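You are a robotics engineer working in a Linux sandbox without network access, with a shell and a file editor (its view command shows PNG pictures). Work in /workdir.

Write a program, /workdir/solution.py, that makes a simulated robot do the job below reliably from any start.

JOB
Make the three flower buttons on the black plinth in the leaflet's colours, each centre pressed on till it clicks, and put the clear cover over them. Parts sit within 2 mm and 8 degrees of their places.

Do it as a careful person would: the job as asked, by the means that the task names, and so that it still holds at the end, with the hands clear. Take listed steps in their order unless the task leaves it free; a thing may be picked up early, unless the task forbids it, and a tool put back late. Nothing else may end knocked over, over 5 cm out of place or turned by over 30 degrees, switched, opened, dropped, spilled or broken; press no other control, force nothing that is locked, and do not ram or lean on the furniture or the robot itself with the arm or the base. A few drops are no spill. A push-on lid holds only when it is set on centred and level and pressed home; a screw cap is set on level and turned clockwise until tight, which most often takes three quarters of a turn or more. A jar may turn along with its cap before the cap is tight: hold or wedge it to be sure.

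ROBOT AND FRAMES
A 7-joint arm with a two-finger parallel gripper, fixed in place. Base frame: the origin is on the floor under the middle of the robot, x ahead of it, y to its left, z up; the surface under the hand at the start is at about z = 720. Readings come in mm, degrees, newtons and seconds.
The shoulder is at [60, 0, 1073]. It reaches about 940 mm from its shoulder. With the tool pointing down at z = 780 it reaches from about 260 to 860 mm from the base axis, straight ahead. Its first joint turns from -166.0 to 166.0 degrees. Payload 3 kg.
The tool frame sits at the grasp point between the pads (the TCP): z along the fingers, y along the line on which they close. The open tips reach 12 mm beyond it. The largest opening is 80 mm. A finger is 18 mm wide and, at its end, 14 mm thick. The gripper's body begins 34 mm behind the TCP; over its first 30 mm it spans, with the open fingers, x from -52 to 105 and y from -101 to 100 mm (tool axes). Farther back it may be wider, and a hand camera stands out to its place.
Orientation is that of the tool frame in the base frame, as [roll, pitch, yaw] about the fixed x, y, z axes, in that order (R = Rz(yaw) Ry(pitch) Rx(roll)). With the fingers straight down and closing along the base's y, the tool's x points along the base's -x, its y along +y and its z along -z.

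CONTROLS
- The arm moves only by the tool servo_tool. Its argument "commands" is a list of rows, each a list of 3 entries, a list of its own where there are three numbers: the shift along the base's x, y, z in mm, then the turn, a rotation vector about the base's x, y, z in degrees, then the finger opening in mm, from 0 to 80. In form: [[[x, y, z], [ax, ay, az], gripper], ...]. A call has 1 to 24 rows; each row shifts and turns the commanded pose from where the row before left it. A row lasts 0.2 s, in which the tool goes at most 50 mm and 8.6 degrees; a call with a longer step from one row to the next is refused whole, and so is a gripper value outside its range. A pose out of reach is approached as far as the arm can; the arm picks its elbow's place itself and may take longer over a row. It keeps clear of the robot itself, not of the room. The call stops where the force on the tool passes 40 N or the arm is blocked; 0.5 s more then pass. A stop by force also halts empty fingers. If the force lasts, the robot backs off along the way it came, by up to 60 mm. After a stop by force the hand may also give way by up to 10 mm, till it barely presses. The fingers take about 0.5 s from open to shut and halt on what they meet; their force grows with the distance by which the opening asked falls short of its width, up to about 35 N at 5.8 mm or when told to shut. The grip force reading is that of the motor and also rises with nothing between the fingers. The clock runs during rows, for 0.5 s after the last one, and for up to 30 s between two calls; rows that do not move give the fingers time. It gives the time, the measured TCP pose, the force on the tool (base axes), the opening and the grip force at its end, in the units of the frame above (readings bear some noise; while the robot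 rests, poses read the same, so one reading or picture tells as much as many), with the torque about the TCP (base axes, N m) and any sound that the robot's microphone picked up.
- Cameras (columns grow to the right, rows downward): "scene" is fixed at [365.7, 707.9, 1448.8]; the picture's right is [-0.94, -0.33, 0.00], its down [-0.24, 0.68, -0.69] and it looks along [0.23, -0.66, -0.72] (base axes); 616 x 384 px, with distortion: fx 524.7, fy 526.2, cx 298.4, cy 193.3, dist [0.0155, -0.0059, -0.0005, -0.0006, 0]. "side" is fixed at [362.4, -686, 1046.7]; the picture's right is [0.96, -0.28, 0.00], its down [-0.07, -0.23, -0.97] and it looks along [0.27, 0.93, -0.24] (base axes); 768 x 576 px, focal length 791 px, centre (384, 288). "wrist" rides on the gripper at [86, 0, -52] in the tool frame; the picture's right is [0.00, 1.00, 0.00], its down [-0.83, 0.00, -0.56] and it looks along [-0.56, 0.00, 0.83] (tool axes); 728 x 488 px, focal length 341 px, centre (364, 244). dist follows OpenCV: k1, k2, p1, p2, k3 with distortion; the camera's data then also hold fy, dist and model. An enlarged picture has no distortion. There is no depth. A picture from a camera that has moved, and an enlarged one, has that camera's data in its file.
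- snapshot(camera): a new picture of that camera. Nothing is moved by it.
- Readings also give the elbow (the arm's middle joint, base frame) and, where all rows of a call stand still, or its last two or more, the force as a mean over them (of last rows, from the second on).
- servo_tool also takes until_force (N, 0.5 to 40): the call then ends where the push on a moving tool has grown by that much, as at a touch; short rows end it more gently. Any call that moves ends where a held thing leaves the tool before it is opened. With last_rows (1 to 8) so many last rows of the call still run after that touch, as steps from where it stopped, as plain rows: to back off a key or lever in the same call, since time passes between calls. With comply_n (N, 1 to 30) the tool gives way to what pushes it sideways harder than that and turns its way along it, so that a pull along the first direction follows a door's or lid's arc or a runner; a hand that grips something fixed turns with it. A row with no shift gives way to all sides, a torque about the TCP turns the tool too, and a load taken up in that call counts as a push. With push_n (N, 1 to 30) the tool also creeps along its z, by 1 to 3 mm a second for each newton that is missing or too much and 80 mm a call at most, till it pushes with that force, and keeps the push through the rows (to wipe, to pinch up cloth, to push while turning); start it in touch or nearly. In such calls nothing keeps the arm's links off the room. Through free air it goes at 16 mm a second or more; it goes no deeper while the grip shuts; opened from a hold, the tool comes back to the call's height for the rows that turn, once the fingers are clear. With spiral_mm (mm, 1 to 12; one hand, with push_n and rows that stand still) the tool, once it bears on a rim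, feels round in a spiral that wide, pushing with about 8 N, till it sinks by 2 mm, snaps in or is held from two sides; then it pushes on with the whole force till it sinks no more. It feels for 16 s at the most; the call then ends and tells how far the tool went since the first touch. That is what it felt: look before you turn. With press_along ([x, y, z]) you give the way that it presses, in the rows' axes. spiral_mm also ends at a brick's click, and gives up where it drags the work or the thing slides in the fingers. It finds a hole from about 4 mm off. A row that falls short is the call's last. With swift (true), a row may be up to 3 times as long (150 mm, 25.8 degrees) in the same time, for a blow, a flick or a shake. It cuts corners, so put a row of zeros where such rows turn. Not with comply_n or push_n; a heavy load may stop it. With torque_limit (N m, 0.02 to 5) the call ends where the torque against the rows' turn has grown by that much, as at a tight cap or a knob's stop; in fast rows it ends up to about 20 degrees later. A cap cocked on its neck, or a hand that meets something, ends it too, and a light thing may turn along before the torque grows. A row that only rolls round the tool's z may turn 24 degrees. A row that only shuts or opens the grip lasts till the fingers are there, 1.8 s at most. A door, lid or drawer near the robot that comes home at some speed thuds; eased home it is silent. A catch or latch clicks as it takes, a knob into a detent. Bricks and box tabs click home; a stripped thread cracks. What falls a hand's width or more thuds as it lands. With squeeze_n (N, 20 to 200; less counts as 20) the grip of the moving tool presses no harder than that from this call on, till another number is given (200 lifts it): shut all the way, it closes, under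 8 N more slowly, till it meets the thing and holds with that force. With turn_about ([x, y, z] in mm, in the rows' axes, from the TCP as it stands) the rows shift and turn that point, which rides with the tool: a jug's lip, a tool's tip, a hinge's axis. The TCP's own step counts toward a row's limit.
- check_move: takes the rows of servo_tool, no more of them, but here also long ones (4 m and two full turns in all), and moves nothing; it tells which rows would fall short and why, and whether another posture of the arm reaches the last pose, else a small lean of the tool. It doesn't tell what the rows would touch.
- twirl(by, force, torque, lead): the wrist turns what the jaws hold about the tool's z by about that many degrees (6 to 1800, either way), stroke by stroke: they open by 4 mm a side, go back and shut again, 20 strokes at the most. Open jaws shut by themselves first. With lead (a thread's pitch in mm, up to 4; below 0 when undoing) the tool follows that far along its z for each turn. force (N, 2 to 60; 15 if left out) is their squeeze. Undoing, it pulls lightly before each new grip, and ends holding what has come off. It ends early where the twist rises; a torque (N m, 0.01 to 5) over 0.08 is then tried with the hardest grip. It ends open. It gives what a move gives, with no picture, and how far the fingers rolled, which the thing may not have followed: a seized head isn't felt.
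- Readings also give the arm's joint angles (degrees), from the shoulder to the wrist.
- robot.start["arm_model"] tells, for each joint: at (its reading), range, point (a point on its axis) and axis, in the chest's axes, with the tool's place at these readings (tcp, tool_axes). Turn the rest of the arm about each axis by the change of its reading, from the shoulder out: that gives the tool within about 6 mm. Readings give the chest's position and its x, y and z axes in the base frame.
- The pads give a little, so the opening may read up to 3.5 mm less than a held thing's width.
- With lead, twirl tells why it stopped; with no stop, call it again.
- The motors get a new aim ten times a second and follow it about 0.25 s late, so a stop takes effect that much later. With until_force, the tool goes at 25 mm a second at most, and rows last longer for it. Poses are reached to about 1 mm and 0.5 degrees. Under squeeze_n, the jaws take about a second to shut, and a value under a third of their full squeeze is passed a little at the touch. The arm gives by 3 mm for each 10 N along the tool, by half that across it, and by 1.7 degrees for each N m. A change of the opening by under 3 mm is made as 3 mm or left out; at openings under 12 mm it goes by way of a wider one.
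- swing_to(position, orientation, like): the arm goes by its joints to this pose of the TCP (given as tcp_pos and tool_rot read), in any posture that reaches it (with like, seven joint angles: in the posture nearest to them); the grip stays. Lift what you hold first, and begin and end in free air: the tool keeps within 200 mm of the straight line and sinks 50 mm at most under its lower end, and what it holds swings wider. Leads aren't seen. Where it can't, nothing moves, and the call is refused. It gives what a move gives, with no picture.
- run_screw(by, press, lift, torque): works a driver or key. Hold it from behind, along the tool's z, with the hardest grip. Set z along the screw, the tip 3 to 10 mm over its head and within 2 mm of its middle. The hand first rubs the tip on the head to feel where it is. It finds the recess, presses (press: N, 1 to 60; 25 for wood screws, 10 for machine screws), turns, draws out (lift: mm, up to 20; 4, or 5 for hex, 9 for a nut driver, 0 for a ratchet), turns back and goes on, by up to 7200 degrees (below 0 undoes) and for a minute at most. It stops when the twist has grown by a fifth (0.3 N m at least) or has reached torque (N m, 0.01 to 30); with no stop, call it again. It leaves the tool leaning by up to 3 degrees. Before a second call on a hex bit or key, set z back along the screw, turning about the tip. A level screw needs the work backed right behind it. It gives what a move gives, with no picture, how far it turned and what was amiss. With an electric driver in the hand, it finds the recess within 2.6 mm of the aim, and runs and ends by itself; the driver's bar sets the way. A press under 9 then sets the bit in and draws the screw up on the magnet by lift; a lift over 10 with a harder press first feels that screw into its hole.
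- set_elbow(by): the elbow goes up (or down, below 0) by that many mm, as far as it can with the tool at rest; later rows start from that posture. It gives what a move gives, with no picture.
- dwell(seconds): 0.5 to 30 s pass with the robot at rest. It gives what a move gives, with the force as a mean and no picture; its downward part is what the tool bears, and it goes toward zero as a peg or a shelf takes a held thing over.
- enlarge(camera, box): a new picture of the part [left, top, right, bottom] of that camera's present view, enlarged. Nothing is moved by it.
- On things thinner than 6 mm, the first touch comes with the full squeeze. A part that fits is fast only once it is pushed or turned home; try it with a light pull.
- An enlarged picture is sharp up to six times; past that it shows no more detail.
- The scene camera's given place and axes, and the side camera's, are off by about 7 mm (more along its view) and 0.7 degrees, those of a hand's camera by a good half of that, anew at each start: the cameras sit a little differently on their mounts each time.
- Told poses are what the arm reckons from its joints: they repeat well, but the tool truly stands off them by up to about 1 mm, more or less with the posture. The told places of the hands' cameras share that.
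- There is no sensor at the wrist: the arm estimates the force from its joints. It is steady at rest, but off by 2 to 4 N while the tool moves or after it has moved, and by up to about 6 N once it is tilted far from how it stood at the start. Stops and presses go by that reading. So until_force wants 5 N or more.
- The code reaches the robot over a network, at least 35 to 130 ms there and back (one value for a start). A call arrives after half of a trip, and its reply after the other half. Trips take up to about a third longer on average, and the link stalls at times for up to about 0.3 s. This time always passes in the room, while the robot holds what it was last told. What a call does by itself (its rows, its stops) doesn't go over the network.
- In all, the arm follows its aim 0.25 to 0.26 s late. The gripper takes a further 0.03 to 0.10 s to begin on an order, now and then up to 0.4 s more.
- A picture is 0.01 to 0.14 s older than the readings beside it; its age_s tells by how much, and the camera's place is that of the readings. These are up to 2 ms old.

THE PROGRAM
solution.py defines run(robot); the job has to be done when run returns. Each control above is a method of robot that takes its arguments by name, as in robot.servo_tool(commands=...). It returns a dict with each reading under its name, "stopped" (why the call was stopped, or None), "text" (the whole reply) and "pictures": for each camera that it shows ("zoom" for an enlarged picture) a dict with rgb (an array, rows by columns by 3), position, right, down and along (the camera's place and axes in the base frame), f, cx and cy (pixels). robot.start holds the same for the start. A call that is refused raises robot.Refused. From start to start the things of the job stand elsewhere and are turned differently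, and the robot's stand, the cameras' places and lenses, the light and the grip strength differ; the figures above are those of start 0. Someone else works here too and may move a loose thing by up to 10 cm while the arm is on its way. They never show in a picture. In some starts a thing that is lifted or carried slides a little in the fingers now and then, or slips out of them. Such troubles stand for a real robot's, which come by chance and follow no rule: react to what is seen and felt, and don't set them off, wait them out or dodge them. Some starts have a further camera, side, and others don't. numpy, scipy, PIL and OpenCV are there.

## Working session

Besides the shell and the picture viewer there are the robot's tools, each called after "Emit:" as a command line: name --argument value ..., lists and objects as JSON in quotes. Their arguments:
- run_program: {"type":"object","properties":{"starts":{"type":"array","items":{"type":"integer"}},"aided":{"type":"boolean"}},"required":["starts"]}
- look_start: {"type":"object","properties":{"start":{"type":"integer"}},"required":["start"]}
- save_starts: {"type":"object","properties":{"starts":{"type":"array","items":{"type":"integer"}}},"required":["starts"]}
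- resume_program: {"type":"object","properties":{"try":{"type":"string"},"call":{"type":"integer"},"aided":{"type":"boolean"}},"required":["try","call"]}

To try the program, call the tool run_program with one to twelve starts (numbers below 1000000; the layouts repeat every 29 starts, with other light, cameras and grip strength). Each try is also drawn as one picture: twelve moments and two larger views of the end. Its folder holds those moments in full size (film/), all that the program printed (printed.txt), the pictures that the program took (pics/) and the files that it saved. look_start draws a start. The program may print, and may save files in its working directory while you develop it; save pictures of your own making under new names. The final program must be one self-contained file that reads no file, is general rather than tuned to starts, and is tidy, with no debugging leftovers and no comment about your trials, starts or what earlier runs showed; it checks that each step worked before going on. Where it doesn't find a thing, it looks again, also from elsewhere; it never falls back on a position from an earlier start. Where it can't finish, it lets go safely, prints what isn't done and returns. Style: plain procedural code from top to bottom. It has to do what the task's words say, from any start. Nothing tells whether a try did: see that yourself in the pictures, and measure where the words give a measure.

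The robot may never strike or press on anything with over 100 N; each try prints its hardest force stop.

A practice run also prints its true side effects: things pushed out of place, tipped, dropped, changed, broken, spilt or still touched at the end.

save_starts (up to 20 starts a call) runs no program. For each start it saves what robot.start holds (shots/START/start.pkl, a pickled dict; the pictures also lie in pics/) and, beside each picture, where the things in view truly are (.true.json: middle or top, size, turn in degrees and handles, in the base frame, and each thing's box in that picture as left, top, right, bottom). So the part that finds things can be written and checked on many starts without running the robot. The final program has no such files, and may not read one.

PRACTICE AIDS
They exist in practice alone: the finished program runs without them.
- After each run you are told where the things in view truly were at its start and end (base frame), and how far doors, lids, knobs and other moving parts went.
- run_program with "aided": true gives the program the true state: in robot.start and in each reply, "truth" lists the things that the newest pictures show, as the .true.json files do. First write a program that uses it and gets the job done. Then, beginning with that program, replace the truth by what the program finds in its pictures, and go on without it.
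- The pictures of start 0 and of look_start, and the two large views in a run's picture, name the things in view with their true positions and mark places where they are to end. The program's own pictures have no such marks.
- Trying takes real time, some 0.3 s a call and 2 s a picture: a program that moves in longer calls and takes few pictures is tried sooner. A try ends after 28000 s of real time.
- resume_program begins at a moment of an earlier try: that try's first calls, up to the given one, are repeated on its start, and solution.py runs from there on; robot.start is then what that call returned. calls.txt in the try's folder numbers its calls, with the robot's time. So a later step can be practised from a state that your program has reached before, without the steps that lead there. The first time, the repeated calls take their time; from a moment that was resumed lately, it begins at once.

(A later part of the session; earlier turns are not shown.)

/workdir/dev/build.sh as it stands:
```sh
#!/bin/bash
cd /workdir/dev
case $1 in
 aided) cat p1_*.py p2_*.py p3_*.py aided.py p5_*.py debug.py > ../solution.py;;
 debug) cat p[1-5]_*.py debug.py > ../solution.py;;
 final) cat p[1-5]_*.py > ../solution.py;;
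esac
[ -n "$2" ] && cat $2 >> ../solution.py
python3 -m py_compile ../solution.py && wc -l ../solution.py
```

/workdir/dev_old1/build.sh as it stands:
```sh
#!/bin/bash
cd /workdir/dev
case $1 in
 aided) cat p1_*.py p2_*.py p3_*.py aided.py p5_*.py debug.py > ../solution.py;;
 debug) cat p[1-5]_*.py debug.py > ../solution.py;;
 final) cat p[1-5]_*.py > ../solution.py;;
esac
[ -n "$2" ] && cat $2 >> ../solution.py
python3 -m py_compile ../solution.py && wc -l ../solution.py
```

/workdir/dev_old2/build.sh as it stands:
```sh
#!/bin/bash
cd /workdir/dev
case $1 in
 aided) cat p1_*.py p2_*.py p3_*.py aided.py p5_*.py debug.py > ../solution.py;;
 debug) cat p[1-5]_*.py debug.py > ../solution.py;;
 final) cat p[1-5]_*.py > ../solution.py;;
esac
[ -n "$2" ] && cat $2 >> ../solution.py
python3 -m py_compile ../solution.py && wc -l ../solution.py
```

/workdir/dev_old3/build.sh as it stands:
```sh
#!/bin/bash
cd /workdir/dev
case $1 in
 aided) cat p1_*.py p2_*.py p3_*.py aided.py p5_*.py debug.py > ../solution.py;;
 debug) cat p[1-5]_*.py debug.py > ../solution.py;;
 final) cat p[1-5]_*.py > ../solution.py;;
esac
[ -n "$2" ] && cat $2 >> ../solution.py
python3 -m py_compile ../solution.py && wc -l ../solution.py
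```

```bash
cd /workdir/dev && cat p3_motion.py
```

```text
# ---------------------------------------------------------------- what the hand must keep clear of

BODY_POINTS = np.vstack([
    box_points((-22, -102, -60), (22, 102, -34), 12.0), box_points((-32, -110, -105), (32, 104, -60), 20.0),
    box_points((-53, -22, -102), (-32, 22, -56), 15.0), box_points((-62, -62, -240), (62, 62, -105), 30.0),
    apply(shift(90, 0, -62) @ turn(y=-34.0), box_points((-15, -15, -13), (13, 15, 13), 10.0))])
NO_LOAD = np.zeros((0, 3))


def finger_points(opening):
    return np.vstack([box_points(low, high, 4.0) for low, high in finger_boxes(opening)])


def distance_to(points, kind, pose):
    """The least distance of the points from a thing, below 0 inside it."""
    local = apply(inverse(pose), points)
    least = np.inf
    for half_x, half_y, bottom, top in SOLIDS[kind]:
        level = abs(local[:, :2]) - [half_x, half_y] if half_y else np.hypot(*local[:, :2].T)[:, None] - half_x
        beyond = np.c_[level, abs(local[:, 2] - (top + bottom) / 2) - (top - bottom) / 2]
        least = (np.linalg.norm(np.maximum(beyond, 0), axis=1) + np.minimum(beyond.max(1), 0)).min(initial=least)
    return least


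def leaflet_gaps(points):
    """Each point's distance from the leaflets, below 0 behind them."""
    leaflet = state["leaflet"]
    if leaflet is None:
        return np.full(len(points), 1000.0)
    local = apply(inverse(leaflet["pose"]), points)
    beside = np.interp(local[:, 0], leaflet["sideways"], leaflet["bare"])
    return np.where(beside > 3.0, np.hypot(np.maximum(local[:, 2], 0.0), beside - 3.0), local[:, 2])


def leaflet_gap(tool):
    """The distance of the hand and its load from the leaflets."""
    return leaflet_gaps(apply(tool, np.vstack([BODY_POINTS, finger_boxes(80.0).reshape(-1, 3), state["load"]]))).min()


def obstacles():
    """Kind and pose of all that is known to stand on the table."""
    seated = [(kind, proper_pose(kind, seat)) for kind, seat in state["built"]]
    return [("plinth", state["plinth"])] + seated + [(thing["kind"], thing["pose"]) for thing in state["things"]]


def clearance(tool, opening, work):
    """The hand's least distance from its surroundings. The fingers may meet what lies at the work's pose, and touch down."""
    body, fingers = apply(tool, BODY_POINTS), apply(tool, finger_points(opening))
    least = min(leaflet_gaps(np.vstack([body, fingers])).min() - 2.0, body[:, 2].min() - TABLE)
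    body = body[body[:, 2] < TABLE + 80.0]
    for kind, pose in obstacles():
        free = kind != "plinth" and apart(pose, work) < 6.0
        least = min(least, distance_to(body if free else np.vstack([body, fingers + [0, 0, 4.0 * (kind == "plinth")]]), kind, pose))
    return least


def spare_reach(tool):
    """By how much the arm could stretch farther in this pose."""
    flange = tool[:3, 3] - 207.0 * tool[:3, 2] - SHOULDER
    along = flange @ tool[:3, 2]
    return 719.0 - np.hypot(along, np.sqrt(flange @ flange - along ** 2) - 88.0)


def awkwardness(tool):
    """A cost for wrist headings far from the natural one; infinite out of reach."""
    heading = tool_angles(tool)[0] - bearing(tool[:3, 3])
    if not -92.0 <= heading <= 190.0 or spare_reach(tool) < 4.0:
        return np.inf
    return abs(heading) / 90.0 + max(12.0 - spare_reach(tool), 0.0) / 4.0


# ---------------------------------------------------------------- moving

OVER_THE_SHOULDER = ((-380, 250, 1200, 10), (-380, -50, 1200, 30), (-60, -150, 1330, 30), (200, -150, 1330, 15), (450, 0, 1150, 0))
STILL = np.zeros(6)


def holding():
    return len(state["load"]) > 0


def note(reply):
    """Keep the readings of a reply, and where a load was lost; True if the call was not stopped."""
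    tool = shift(*reply["tcp_pos"])
    tool[:3, :3] = Rotation.from_euler("xyz", reply["tool_rot"], degrees=True).as_matrix()
    state.update(tool=tool, opening=reply["opening"], force=np.array(reply["ft_force"], float), joints=reply["joint angles"])
    if holding() and (reply["opening"] < state["width"] - 5.5 or "left the tool" in (reply.get("stopped") or "")):
        state.update(dropped=apply(tool, state["load"]).mean(0), load=NO_LOAD)
    state["clicks"] += sum(line.startswith("heard") and ("snap" in line or "click" in line) for line in reply["text"].splitlines())
    return not reply.get("stopped")


def rows_of(changes):
    return [[[float(v) for v in change[:3]], [float(v) for v in change[3:]], float(state["grip"])] for change in changes]


def servo(changes, **options):
    """Send rows of (shift, turn); False if they were stopped."""
    rows = rows_of(changes)
    return all(note(state["robot"].servo_tool(commands=rows[first:first + 24], **options)) for first in range(0, len(rows), 24))


def poses_between(start, end, step, turn_step=7.5):
    (heading, lean), (last_heading, last_lean) = tool_angles(start), tool_angles(end)
    way = end[:3, 3] - start[:3, 3]
    angle = np.hypot(last_heading - heading, np.linalg.norm(last_lean - lean))
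    count = int(np.ceil(max(np.linalg.norm(way) / step, angle / turn_step, 1.0)))
    return [tool_pose(start[:3, 3] + t * way, heading + t * (last_heading - heading), lean + t * (last_lean - lean))
            for t in np.arange(1, count + 1) / count]


def move(*targets, step=35.0, rest=0, **options):
    """Go in straight lines through the targets; False if stopped on the way."""
    poses = [state["tool"]]
    for target in targets:
        poses += poses_between(poses[-1], target, step)
    return servo([difference(a, b) for a, b in zip(poses, poses[1:])] + [STILL] * rest, **options)


def rise(height, step=15.0, rest=0):
    return move(shift(z=height) @ state["tool"], step=step, rest=rest)


def settle(target, within=0.3):
    """Land on a target in free air. The arm skips tiny steps, so each correction rides on a small bob."""
    bob = np.array([0, 0, 2.5, 0, 0, 0])
    for attempt in range(8):
        miss = difference(state["tool"], target)
        if np.hypot(*miss[:2]) < within + 0.03 * attempt and abs(miss[2]) < 1.0 and np.linalg.norm(miss[3:]) < 0.6:
            return
        if np.linalg.norm(miss[:3]) > 10.0 or np.linalg.norm(miss[3:]) > 5.0 or not servo([bob + miss, -bob]):
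            return


def lower(target, step=2.0, force=6.0):
    """Go down to the target, the last bit slowly, and stop at a touch: how far above it the tool ends."""
    way = difference(state["tool"], target)
    length = max(np.linalg.norm(way[:3]), 1.0)
    marks = np.r_[np.linspace(0.0, max(length - 4.0, 0.0), int(length / step) + 1), np.linspace(max(length - 4.0, 0.0), length, 5)]
    servo([way * part / length for part in np.diff(marks) if part > 0.0], until_force=force)
    return state["tool"][2, 3] - target[2, 3]


def set_grip(opening):
    """Open or shut the fingers. Tips that rub on the table can stop them once."""
    state["grip"] = float(np.clip(opening, 0.0, 80.0))
    return servo([STILL] * 3) or servo([STILL] * 3)


def travel(target, opening=None):
    """Rise over the things, go across, keeping off the leaflet, and come down on the target: whether it got there."""
    if not holding():
        straighten()
    here, hand = state["tool"], np.vstack([BODY_POINTS, [0, 0, TIP], state["load"]])
    lowest = min(apply(pose, hand)[:, 2].min() - pose[2, 3] for pose in (here, target))
    height = max(TABLE + 62.0 - lowest, min(here[2, 3], target[2, 3]))
    start, end = (at_height(pose, max(pose[2, 3], height)) for pose in (here, target))
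    across, needed = [end], min(12.0, leaflet_gap(start) - 1.0, leaflet_gap(end) - 1.0)
    for back in (30.0, 60.0, 90.0, 120.0):
        way = [start] + across
        if min(leaflet_gap(pose) for a, b in zip(way, way[1:]) for pose in poses_between(a, b, 20.0)) >= needed:
            break
        across = [shift(*back * unit(state["leaflet"]["pose"][:3, 2] * [1, 1, 0])) @ pose for pose in (start, end)] + [end]
    if start[2, 3] > here[2, 3] + 3.0 and not move(start, step=20.0):
        return False
    if opening is not None and not holding():
        state["grip"] = opening
    return move(*across, target, rest=2) and np.linalg.norm(difference(state["tool"], target)) < 10.0


def reachable(*targets):
    poses = [state["tool"], *targets]
    reply = state["robot"].check_move(commands=rows_of([difference(a, b) for a, b in zip(poses, poses[1:])]))
    return "would fall short" not in reply


def swing(target):
    """Go to a pose in free air by the joints, into the arm's natural posture."""
    angles = Rotation.from_matrix(target[:3, :3]).as_euler("xyz", degrees=True)
    try:
        note(state["robot"].swing_to(position=target[:3, 3].tolist(), orientation=angles.tolist(),
                                     like=[bearing(target[:3, 3]), 0, 0, 130, 0, 50, 0]))
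    except state["robot"].Refused:
        move(target)


def straighten():
    """Leaning grips can leave the arm wound up or the wrist bent backward: draw back into free air and undo that."""
    tool, joints = state["tool"], state["joints"]
    side = bearing(tool[:3, 3])
    if abs(wrapped(joints[0] - side)) > 75.0 or joints[5] < 5.0:
        home = tool_pose(500.0 * direction(side) + [0, 0, TABLE + 280.0], side)
        move(at_height(tool, max(tool[2, 3], TABLE + 150.0)), shift(*home[:3, 3] - tool[:3, 3]) @ tool)
        swing(home)


def unwind(target):
    """Reach the first pose. An arm that begins behind the robot's mast has to come over the shoulder."""
    if state["tool"][0, 3] < 0 and not reachable(at_height(target, state["tool"][2, 3])):
        way = [state["tool"]] + [tool_pose(place, heading) for *place, heading in OVER_THE_SHOULDER]
        for start, end in zip(way, way[1:]):
            servo([difference(start, end) / 12] * 12)
    swing(target)


def look(points, margin):
    """The views (one or none) that the hand camera gives of these points, enlarged."""
    lens = state["lens"]
    pixels = project({**lens, "pose": state["tool"] @ state["camera"] @ state["mount"]}, points)
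    distance = np.linalg.norm(np.mean(points, 0) - apply(state["tool"], state["camera"][:3, 3]))
    size = np.array(lens["size"], float)
    low, high = pixels.min(0) - margin * lens["f"] / distance, pixels.max(0) + margin * lens["f"] / distance
    low, high = np.clip(low, 0, size), np.clip(high, 0, size)
    if (high - low < 6).any():
        return []
    half = size / 2 * np.clip(((high - low) / size).max(), 1 / 6, 1.0)
    middle = np.clip((low + high) / 2, half, size - half)
    box = [int(round(v)) for v in (*(middle - half), *(middle + half))]
    return [hand_view(state["robot"].enlarge(camera="wrist", box=box)["pictures"]["zoom"])]


def look_at(kind, pose, margin=6.0):
    return look(apply(pose, corners_of(kind)), margin)


def viewpoint(point, height, ahead, turned=0.0):
    """A free pose in reach with the TCP that high over the point and up to that far beyond it."""
    heading = bearing(point) + np.clip(45.0 + wrapped(turned - 45.0), -80.0, 170.0)
    pose = tool_pose(point + [0, 0, height] + ahead * direction(heading), heading)
    for _ in range(40):
        if spare_reach(pose) > 15.0 and leaflet_gap(pose) > 20.0:
            break
        pose = shift(*-6.0 * direction(bearing(point))) @ pose
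    return pose
```

View /workdir/runs/035_start44/film.png

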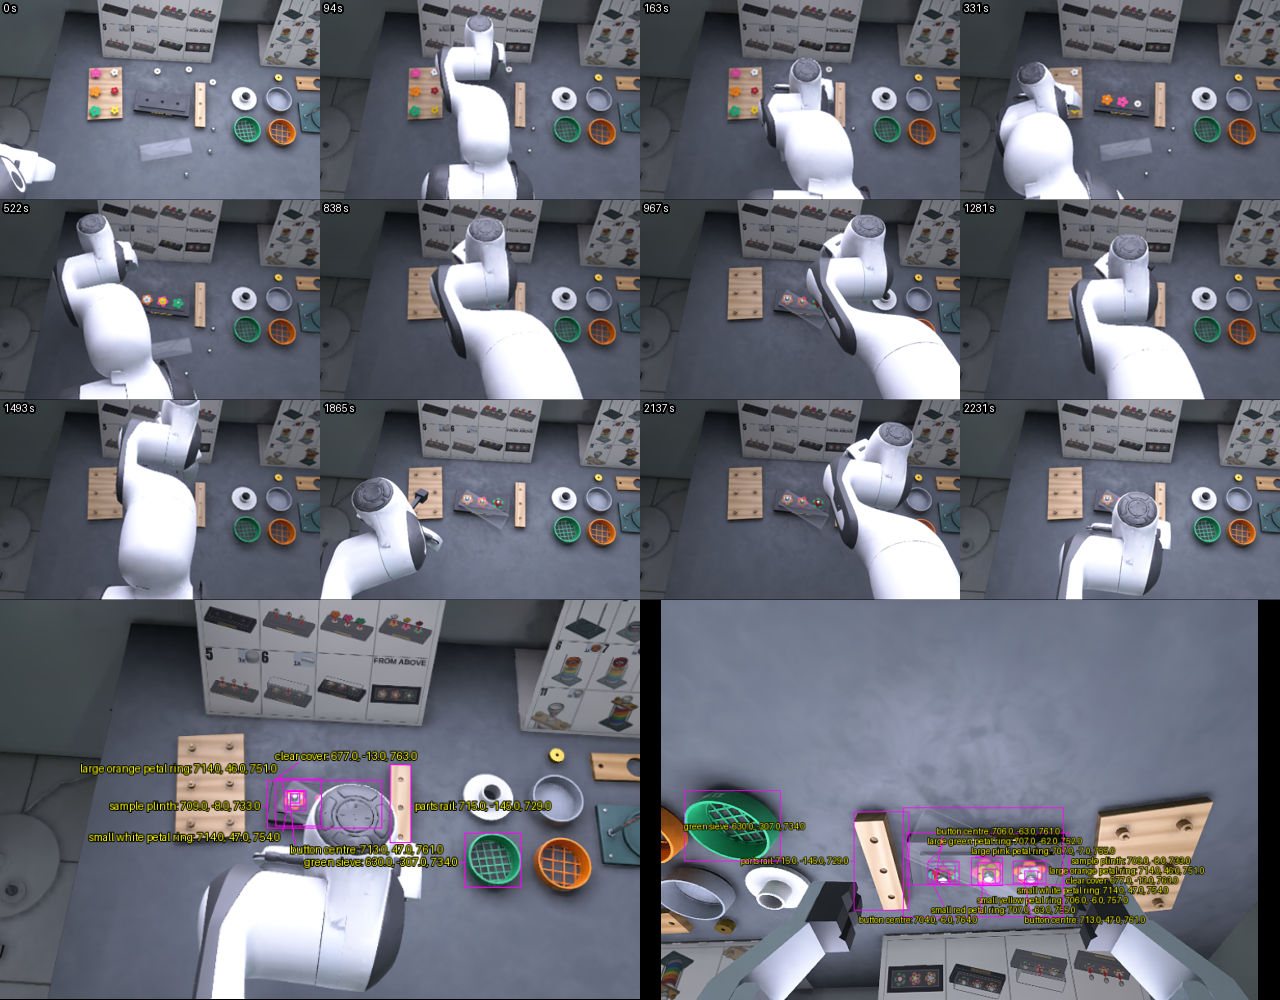

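```bash
cd /workdir/dev && cat p4_find.py
```

```text
# ---------------------------------------------------------------- maps of the table, one pixel to the mm

MAP = 900

STABLE_TILTS = {"back": (0, TIPPED, 90, 131), "centre": (0, 90, 180)}
ANY_TILTS = {"back": (0, 20, 40, 60, 75, 108, 130, 155, 180), "centre": (0, 30, 60, 90, 120, 150, 180), "cover": (8, 16, 26)}


def finger_mask(view):
    """1 where the picture shows the room, 0 on the fingers, on the load and at its border."""
    mask = np.pad(np.ones(np.subtract(view["rgb"].shape[:2], 6), np.float32), 3)
    for low, high in screens(view, True):
        corners = apply(view["tool"], box_points(low - 2.0, high + 2.0, 100.0))
        cv2.fillConvexPoly(mask, cv2.convexHull(project(view, corners).astype(np.int32)), 0.0)
    return mask


def top_view(views, z, kind=None):
    """The views laid on a level plane and averaged: their colours or, for a kind of thing, their edges."""
    points = np.stack(np.meshgrid(np.arange(MAP), np.arange(MAP), [z]), -1)[:, :, 0] + np.r_[state["corner"], 0]
    total, weights = 0.0, 1e-3
    for view in views:
        pixels = project(view, points).astype(np.float32)
        source = tones(view, kind) if kind else view["rgb"].astype(np.float32)
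        flat, mask = (cv2.remap(image, pixels, None, cv2.INTER_LINEAR, borderMode=cv2.BORDER_REPLICATE)
                      for image in (source, finger_mask(view)))
        depth = np.maximum((points - view["pose"][:3, 3]) @ view["pose"][:3, 2], 50.0)
        weight = (mask * view["f"] ** 2 * (view["pose"][2, 3] - z) / depth ** 3).astype(np.float32)[..., None]
        total = total + weight * (edge_field(flat, 1.0, 0.012) if kind else flat)
        weights = weights + weight
    return total / weights


def on_map(image, points):
    return sample(image, np.asarray(points)[..., :2] - state["corner"])


def matched(spectrum, spots, ways):
    """For each shift of an outline (its spots and their directions): how well it agrees with a square field of edges."""
    size = len(spectrum)
    columns, rows = np.round(spots[:, :2]).astype(int).T % size
    template = np.zeros((size, size, 2), np.float32)
    np.add.at(template, (rows, columns), -doubled(ways) / len(spots))
    return fft.irfft2((spectrum * fft.rfft2(template, axes=(0, 1)).conj()).sum(2), (size, size))


def outline_scores(field, edges, yaws):
    """For each place on the map: how well the outline agrees with the edges there at its best yaw, and that yaw."""
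    spectrum = fft.rfft2(field, axes=(0, 1))
    scores, best = np.full((MAP, MAP), -1.0), np.zeros((MAP, MAP))
    for yaw in yaws:
        score = matched(spectrum, apply(turn(z=yaw), edges[:, :3]), apply(turn(z=yaw), edges[:, 3:6]))
        best[score > scores] = yaw
        scores = np.maximum(scores, score)
    return scores, best


def peaks(scores, yaws, z, spacing, count):
    """The poses at the best local maxima that lie before the leaflet and within the arm's reach."""
    rows, columns = np.nonzero(scores == cv2.dilate(scores, np.ones((2 * spacing + 1,) * 2, np.uint8)))
    places = np.c_[np.c_[columns, rows] + state["corner"], np.full(len(rows), z)]
    allowed = (leaflet_gaps(places) > 0.0) & (abs(np.hypot(*places[:, :2].T) - 630.0) < 330.0)
    allowed &= distance_transform_edt(state["colours"].sum(2) > 1.0)[rows, columns] > 20.0
    order = [index for index in np.argsort(-scores[rows, columns]) if allowed[index]][:count]
    return [shift(*places[index]) @ turn(z=yaws[rows[index], columns[index]]) for index in order]


def colours_at(views, points):
    """The colours in which the views show these points, as rows; the sharpest views come first."""
    ranked = sorted(views, key=lambda view: -pixels_per_mm(view, np.mean(points, 0)))
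    return [sample(view["rgb"], project(view, points)).astype(float) for view in ranked if in_sight(view, points).all()]


# ---------------------------------------------------------------- finding the things

def leaflet_plane(points):
    """The leaning plane that holds most of these points: its origin at the foot, x sideways, z out of the paper."""
    options = []
    for yaw in bearing(state["middle"]) - 90.0 + np.arange(-45.0, 45.0, 0.25):
        plane = shift(z=TABLE) @ turn(z=yaw) @ turn(x=90.0 - LEAFLET_LEAN)
        depths = np.sort(apply(inverse(plane), points)[:, 2])
        counts = np.searchsorted(depths, depths + 4.0) - np.arange(len(depths))
        first = np.argmax(counts)
        back = np.median(depths[first:first + counts[first]]) / np.cos(np.radians(LEAFLET_LEAN))
        options.append((counts[first], shift(*-back * direction(yaw + 90.0)) @ plane))
    return max(options, key=lambda option: option[0])


def find_leaflet(views, matches):
    """The leaflet's plane and, along its foot, the distance to the nearest paper; None if too little print is seen."""
    points, misses, sound = triangulate(views, matches, state["mount"])
    points = points[sound & (abs(misses) < 2.0) & (abs(points[:, 2] - TABLE - 150.0) < 125.0)]
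    count, plane = leaflet_plane(points) if len(points) else (0, None)
    if count < 30:
        return None
    local = apply(inverse(plane), points)
    printed = local[abs(local[:, 2]) < 15.0, 0]
    sideways = np.arange(-1000.0, 1001.0)
    grid = apply(plane, np.stack(np.meshgrid(sideways, np.arange(8.0, 100.0, 8.0), [0.0]), -1).reshape(-1, 3))
    votes, seen = 0.0, 0.5
    for view in views:
        pixels, visible = project(view, grid), in_sight(view, grid)
        upward = unit(project(view, grid + plane[:3, 1]) - pixels)
        votes = votes - visible * (sample(edge_field(tones(view, "leaflet"), 1.5, 0.03), pixels) * doubled(upward)).sum(1)
        seen = seen + visible
    upright = (votes / seen).reshape(-1, len(sideways)).mean(0)
    held = (abs(sideways[:, None] - printed) < LEAFLET_HALF).sum(1)
    middle = sideways[np.argmax((np.roll(upright, LEAFLET_HALF) + np.roll(upright, -LEAFLET_HALF)) * (held > 0.9 * held.max()))]
    # Another sheet may stand in the same row, so only a strip without print on each side counts as free.
    beyond = abs(sideways - middle) - LEAFLET_HALF
    others = np.r_[printed[abs(printed - middle) > LEAFLET_HALF + 60.0], np.inf]
    bare = (beyond > 0.0) & (beyond < 130.0) & (abs(sideways[:, None] - others).min(1) > 30.0)
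    return {"pose": plane, "sideways": sideways, "bare": distance_transform_edt(bare)}


def brightness(colours):
    return np.log(np.sum(colours, -1) + 30.0)


def tint(colours):
    """Red against green and green against blue, as shares of the whole and measured from the table's."""
    return -np.diff(colours, axis=-1) / (np.sum(colours, -1, keepdims=True) + 30.0) - state["table tint"]


def band_mean(image, inner, outer):
    radius = np.hypot(*np.mgrid[-outer:outer + 1, -outer:outer + 1])
    band = np.float32((radius >= inner) & (radius <= outer))
    return cv2.filter2D(image, -1, band / band.sum())


def band_spread(image, inner, outer):
    return np.sqrt(np.maximum(band_mean(image ** 2, inner, outer) - band_mean(image, inner, outer) ** 2, 0.0))


def round_about(image, pose, *radii):
    """A map's values on circles about a place."""
    return on_map(image, apply(pose, np.vstack([circle(radius, 0.0, 24)[:, :3] for radius in radii])))


def colourfulness(pose, *radii):
    return np.median(np.linalg.norm(tint(round_about(state["colours"], pose, *radii)), axis=1))


def roundness(field, radius):
    """For each place on the map, how well a circle near it agrees with the edges."""
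    return cv2.dilate(outline_scores(field, circle(radius, 0.0, 60), [0.0])[0].astype(np.float32), np.ones((7, 7), np.uint8))


def find_backs(field):
    """Ivory discs that are brighter than the table round them: (score, pose), the best first."""
    light, hue = brightness(state["colours"]), np.linalg.norm(tint(state["colours"]) - IVORY, axis=2).astype(np.float32)
    rounds = roundness(field, DISC_RADIUS)
    scores = band_mean(light, 4, 10) - band_mean(light, 13, 16) - 4.0 * np.maximum(band_mean(hue, 0, 10) - 0.04, 0.0)
    found = []
    for pose in peaks(scores * rounds, np.zeros_like(scores), TABLE + BACK_FOOT, 9, 40):
        disc, outside = round_about(state["colours"], pose, 7.0, 9.0), round_about(light, pose, 16.0)
        score = min(np.percentile(brightness(disc), 30) - np.percentile(outside, 60), 0.3) * on_map(rounds, pose[:3, 3])
        if np.linalg.norm(np.median(tint(disc), 0) - IVORY) < 0.06 and colourfulness(pose, 18.0) < 0.035:
            found.append((float(score), pose))
    return sorted((pair for pair in found if pair[0] > 0.04), key=lambda pair: -pair[0])


def find_centres(field, backs):
    """Small colourless spots full of reflections on the calm table: (score, pose), the best first."""
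    light, hue = brightness(state["colours"]), np.linalg.norm(tint(state["colours"]), axis=2).astype(np.float32)
    for back in backs:
        cv2.circle(light, np.int32(back[:2, 3] - state["corner"]).tolist(), 14, float(np.median(round_about(light, back, 19.0))), -1)
    rounds = roundness(field, CENTRE_PROFILE[0][0] + 0.3)
    gleam = cv2.dilate(light, np.ones((7, 7), np.uint8)) - band_mean(light, 11, 16)
    scores = band_mean(np.minimum(band_spread(light, 0, 8), gleam) - 2.0 * band_mean(hue, 0, 8), 0, 4) * band_mean(rounds, 0, 4)
    found = []
    for pose in peaks(scores, np.zeros_like(scores), TABLE, 7, 80):
        inside, outside = round_about(light, pose, 2.0, 4.0, 6.0), round_about(light, pose, 13.0, 16.0)
        level = np.median(outside)
        score = min(inside.std(), inside.max() - level) - np.percentile(abs(outside - level), 65)
        if colourfulness(pose, 3.0, 6.0) < 0.07 and colourfulness(pose, 14.0) < 0.035:
            found.append((float(score * on_map(rounds, pose[:3, 3])), pose))
    return sorted((pair for pair in found if pair[0] > 0.03), key=lambda pair: -pair[0])


def colour_of(views, kind, pose):
    """The name of a ring's colour, by its petals. The other parts have none, unlike the wooden pegs that resemble centres."""
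    spots = circle(PETALS[kind][0] + 0.2 * PETALS[kind][1], 1.5, 5) if kind in PETALS else circle(3.0, 5.0, 8)
    seen = colours_at(views, apply(pose, spots[:, :3]))
    if not seen or kind in ("back", "cover"):
        return None
    hue = tint(np.median(np.vstack(seen[:3]), 0))
    if kind == "centre":
        return "wooden" if np.linalg.norm(hue) > 0.09 else None
    if np.linalg.norm(hue) < 0.09:
        return "white"
    return min(HUES[kind], key=lambda name: abs(wrapped(bearing(hue) - HUES[kind][name])))


def find_rings(views, field, kind):
    scores, yaws = outline_scores(field, ring_outline(np.array([0, 0, 1000.0]), kind), np.arange(0, 72, 6))
    poses = [fit(views, kind, pose, RESTING, (2.0, 1.5)) for pose in peaks(scores, yaws, TABLE + RING_ON_PEG, 12, 10)]
    return sorted(((agreement(views, kind, pose), pose) for pose in poses), key=lambda pair: -pair[0])


def label_side(views, pose):
    """Above 0 where the golden label is on the base's -y side, below 0 where it is on the other."""
    golden = []
    for side in (-1, 1):
        spots = apply(pose, line((-30, side * BASE[1], -16.5), (30, side * BASE[1], -16.5), 3.0)[:, :3])
        facing = [view for view in views if side * unit(view["pose"][:3, 3] - spots.mean(0)) @ pose[:3, 1] > 0.2]
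        golden.append(max([np.median(tint(colours).sum(1)) - 0.11 for colours in colours_at(facing, spots)], default=0.0))
    return golden[0] - golden[1]


def find_plinths(views, field):
    scores, yaws = outline_scores(field, seats_outline(np.array([0, 0, 1000.0])), np.arange(0, 360, 1.5))
    poses = [fit(views, "plinth", pose, RESTING, (2.0, 1.5)) for pose in peaks(scores, yaws, TABLE + PLINTH_TOP, 20, 8)]
    return sorted(((agreement(views, "plinth", pose), pose) for pose in poses), key=lambda pair: -pair[0])


def find_covers(field):
    scores, yaws = outline_scores(field, rectangle(COVER[0] - 1.0, COVER[1] - 1.0, 0.0, 1.0), np.arange(0, 180, 1.5))
    poses = peaks(scores, yaws, TABLE + COVER[2], 12, 15)
    return [(float(on_map(scores.astype(np.float32), pose[:3, 3])), pose) for pose in poses if apart(pose, state["plinth"]) > 50.0]


def ways_to_lie(kind, tilts):
    """The orientations with these tilts that a fallen part is tried in."""
    spins = range(0, 180, 3) if kind == "cover" else range(0, 72, 9) if kind in PETALS else [0]
    step = 90 if kind == "cover" else 12 if len(tilts) == 1 else 24
    return [turn(z=spin) @ turn(*tilt * direction(way)) for tilt in tilts for way in range(0, 360, step if tilt % 180 else 360) for spin in spins]


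def scan(views, kind, place, span, heights, tilts):
    """The poses, the best first, in which the part's outline meets edges in all the views, within the span of a place."""
    cell = (span + abs(corners_of(kind)).max() + 4.0) / 128
    steps = (np.arange(256) - 128) * cell
    plane = np.stack(np.meshgrid(steps, steps, [0.0]), -1)[:, :, 0] + place
    steps = steps[abs(steps) <= span]
    volume = np.stack(np.meshgrid(steps + place[0], steps + place[1], heights), -1)

    def flattened(view, points):
        eye = view["pose"][:3, 3]
        return (eye + (points - eye) * (place[2] - eye[2]) / (points[..., 2:] - eye[2]) - place)[..., :2] / cell

    fields = [edges_of(sample(tones(view, kind), project(view, plane)), kind, 1.2, 1.0 / cell) * in_sight(view, plane)[..., None] for view in views]
    spectra = [fft.rfft2(field, axes=(0, 1)) for field in fields]
    spots = [np.float32(flattened(view, volume) + 128) for view in views]
    ways, scores, best = ways_to_lie(kind, tilts), np.full(volume.shape[:3], -1.0, np.float32), np.zeros(volume.shape[:3], int)
    for number, way in enumerate(ways):
        pose, score = shift(*place) @ way, 0.0
        for view, spectrum, spot in zip(views, spectra, spots):
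            edges = outline(kind, apply(inverse(pose), view["pose"][:3, 3]))
            here, on = (flattened(view, apply(pose, edges[:, :3] + by * edges[:, 3:6])) for by in (0.0, 0.1))
            score = score + sample(matched(spectrum, here, unit(on - here)), spot)
        best[score > scores] = number
        scores = np.maximum(scores, score)
    top = scores.max(2)
    rows, columns = np.nonzero(top == cv2.dilate(top, np.ones((11, 11), np.uint8)))
    found = [(row, column, np.argmax(scores[row, column])) for row, column in zip(rows, columns)]
    return [shift(*volume[index]) @ ways[best[index]] for index in sorted(found, key=lambda index: -scores[index])]


def is_seated(kind, pose):
    """Whether a back or a centre in this pose would fill the room of one that is already seated."""
    middles = [apply(other, corners_of(kind)).mean(0) for other in [pose] + [proper_pose(*part) for part in state["built"] if part[0] == kind]]
    return kind not in PETALS and any(np.linalg.norm(middle - middles[0]) < 11.0 for middle in middles[1:])


def fallen_poses(views, kind, colour, place, span, heights, count):
    """How the part may lie there, on a level top or leaning on something: (score, pose, slack), the best first."""
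    reaches, found = (2.0, 1.5, 1.0, 0.7) if span > 30.0 else (1.5, 1.0, 0.7, 0.5), []
    for tilts in [[tilt] for tilt in STABLE_TILTS.get(kind, [0])] + [ANY_TILTS.get(kind, (0, 18, 33, 50, 70, 90))]:
        poses = scan(views, kind, place, span, heights, tilts)[:40]
        for pose in [pose for pose in poses if colour_of(views, kind, pose) == colour and not is_seated(kind, pose)][:count]:
            stable = len(tilts) == 1
            pose = fit(views, kind, pose, LEVEL if stable else LEANING, reaches)
            over = apply(pose, corners_of(kind))[:, 2].min() - TABLE
            if stable and over < 2.5:
                pose = fit(views, kind, shift(z=-over) @ pose, RESTING, reaches)
            if (stable or over > -3.0) and not is_seated(kind, pose):
                found.append((agreement(views, kind, pose) + 0.06 * stable, pose, RESTING if stable else LEANING))
    return sorted(found, key=lambda option: -option[0])


# ---------------------------------------------------------------- the survey of the table

# Poses to look from: bearing against the table's middle, distance, height and heading against the bearing.
SWEEPS = (((-22, 470, 990, 0), (0, 470, 990, 0), (24, 470, 990, 0), (20, 690, 960, 0), (0, 690, 960, 0), (-20, 690, 960, 0)),
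          ((-28, 500, 960, 20), (-5, 430, 960, -10), (28, 500, 960, -20), (26, 710, 930, -15), (9, 720, 930, 10),
           (-8, 720, 930, -10), (-26, 710, 930, 15)))


def sweep_poses():
    stops = [(bearing(state["middle"]) + turned, *rest) for turned, *rest in SWEEPS[state["sweeps"] % len(SWEEPS)]]
    return [tool_pose(radius * direction(angle) + [0, 0, z], angle + heading) for angle, radius, z, heading in stops]


def sweep():
    """Pictures of the whole table, each with the tool's reading; every other sweep takes them from elsewhere."""
    views = []
    for pose in sweep_poses():
        while leaflet_gap(pose) < 20.0:
            pose = shift(*-10.0 * direction(bearing(pose[:3, 3]))) @ pose
        travel(pose, 80.0)
        views.append({**hand_view(state["robot"].snapshot(camera="wrist")["pictures"]["wrist"]), "read": state["tool"]})
    state["sweeps"] += 1
    return views


def calibrate():
    """Learn from a sweep, or from two if need be, how the camera sits and where the leaflet stands: the views."""
    views = []
    for _ in SWEEPS:
        views += sweep()
        offsets = [difference(state["camera"], inverse(view["read"]) @ view["told"]) for view in views]
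        state["camera"] = nudged(state["camera"], np.mean(offsets, 0))
        matches = matched_rays(views)
        state["mount"], score = solve_mount(views, matches)
        for view in views:
            view.update(tool=view["told"] @ inverse(state["camera"]), pose=view["told"] @ state["mount"])
        state["leaflet"] = find_leaflet(views, matches)
        if score > 0.6 and state["leaflet"] is not None:
            break
    return views


def map_table(views):
    """Map the table's colours, and how much each place looks like something other than bare table."""
    state["colours"], state["table tint"] = top_view(views, TABLE + 7.0), 0.0
    state["table tint"] = np.median(tint(state["colours"][250:-250, 250:-250]).reshape(-1, 2), 0)
    light = brightness(state["colours"])
    lighter = light - cv2.medianBlur(np.uint8(36.0 * light), 121) / 36.0
    odd = np.maximum(np.linalg.norm(tint(state["colours"]), axis=2) / 0.1, lighter / 0.5)
    state["clutter"] = cv2.GaussianBlur(np.float32(np.clip(1.5 * odd - 0.5, 0.0, 1.0)), (0, 0), 2.5)


def misses_at(kind, pose):
    """How often a thing of this kind was looked for there in vain."""
    return sum(kind == other and apart(pose, place) < 10.0 for other, place in state["misses"])


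def likeliest(kind, found):
    """The poses of the finds, best first, without the parts already seated."""
    seated = [proper_pose(*part) for part in state["built"]] if kind != "plinth" else []
    ranked = sorted(found, key=lambda pair: -pair[0] * 0.6 ** misses_at(kind, pair[1]))
    return [pose for _, pose in ranked if all(apart(pose, part) > 22.0 for part in seated)]


def survey(views=None):
    """Look over the whole table for the plinth and for the parts that are still to be used."""
    views = views or sweep()
    map_table(views)
    plinths = likeliest("plinth", find_plinths(views, top_view(views, TABLE + PLINTH_TOP + 2.0 * bool(state["built"]), "plinth")))
    if plinths and not (state["plinth checked"] and agreement(views, "seats", state["plinth"]) > 0.5):
        state.update({"plinth": plinths[0], "plinth checked": False})
    wanted = [step[:2] for step in steps_left()[holding():]]
    field = top_view(views, TABLE + RING_ON_PEG, "large")
    found = {("back", None): likeliest("back", find_backs(top_view(views, TABLE + BACK_FOOT, "back")))[:wanted.count(("back", None))],
             ("cover", None): likeliest("cover", find_covers(top_view(views, TABLE + COVER[2], "cover")))}
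    found["centre", None] = likeliest("centre", find_centres(top_view(views, TABLE + 5.0, "centre"), found["back", None]))
    for kind in {kind for kind, _ in wanted} & set(PETALS):
        for pose in likeliest(kind, find_rings(views, field, kind)):
            found.setdefault((kind, colour_of(views, kind, pose)), []).append(pose)
    state["things"] = [{"kind": kind, "colour": colour, "pose": found[kind, colour].pop(0), "fallen": False}
                       for kind, colour in wanted if found.get((kind, colour))]
```

```bash
cd /workdir/dev && ./build.sh debug && cat sm.py
```

```text
1883 ../solution.py
# compact summary of runs: sm.py 026 [more prefixes]
import sys,glob,re,pickle,numpy as np,os
def wrapped(a,p): return (a+p/2)%p-p/2
for pre in sys.argv[1:]:
  for d in sorted(glob.glob('/workdir/runs/%s*'%pre),key=lambda d:int(d.split('start')[1])):
    L=open(d+'/log.txt').read().split('\n'); n=int(d.split('start')[1]); ev=[]
    for l in L:
        m=re.match(r'\[(\d+) (\d+)s\] +(.*)',l)
        if not m: continue
        c,t,r=m.groups()
        if r.startswith('END'): end=r[4:]+' t'+t
        elif 'left the tool' in r: ev.append(c+':SLIP')
        elif r.startswith('SURVEY') and int(c)>25: ev.append(c+':surv')
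        elif r.startswith('PICK') and r.endswith('None'): ev.append(c+':pick-'+r.split()[1])
        elif r.startswith('INSERT') and 'False' in r: ev.append(c+':ins-'+r.split()[1])
        elif r.startswith('PLACE') and 'False' in r: ev.append(c+':place-'+r.split()[1])
        elif 'out of reach' in r: ev.append(c+':REACH')
        elif '!! stopped' in r and 'as much as was asked' not in r: ev.append(c+':STOP')
        elif '!! heard' in r and 'heard: snap' not in r: ev.append(c+':'+r.split('heard:')[1][:14].strip())
        elif r.startswith('agree draw_nearer'): ev.append(c+':draw')
        elif r.startswith('NOTE') and r.split()[1] not in ('LOST','LEAVE'): ev.append(c+':'+r.split()[1].replace('SEARCH','S'))
    s=''
    E=pickle.load(open(d+'/log.pkl','rb')).get('end')
    if E:
        E={(t['name'],*t['centre']):t for t in E}.values(); P=[t for t in E if 'plinth' in t['name']][0]; a=np.radians(P['yaw']); R=np.array([[np.cos(a),np.sin(a)],[-np.sin(a),np.cos(a)]]); bad=[]; k=0; worst=0
        for t in E:
            nm=t['name']; xy=R@(np.array(t['centre'][:2])-P['centre'][:2]); z=t['centre'][2]; y=t['yaw']-P['yaw']
            if 'petal' in nm:
                x={'orange':-55,'white':-55,'pink':0,'yellow':0,'green':55,'red':55}[nm.split()[1]]; ye=abs(wrapped(y-36*('small' in nm),72)); zz=754 if 'small' in nm else 751
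            elif 'button' in nm: x=55*np.clip(round(xy[0]/55),-1,1); ye=0; zz=761 if 'centre' in nm else 751
            elif 'cover' in nm: x=0; ye=abs(wrapped(y,180)); zz=757.5
            else: continue
            k+=1; worst=max(worst,ye)
            if np.hypot(xy[0]-x,xy[1])>2.3 or ye>6 or abs(z-zz)>1.1 or t.get('tilt',0)>5: bad.append('%s(%.0f,%.0f,%.0f y%.0f t%s)'%(nm.replace(' petal ring','').replace('button ',''),xy[0]-x,xy[1],z-zz,ye,t.get('tilt')))
        s=('OK%d y%.0f'%(k,worst) if not bad else 'BAD '+' '.join(bad[:3])+' +%d'%max(len(bad)-3,0))
    print('%s L%d %s snaps%d %s |'%(os.path.basename(d),n%29,end,sum('heard: snap' in l for l in L),s),' '.join(ev[:24]))
```

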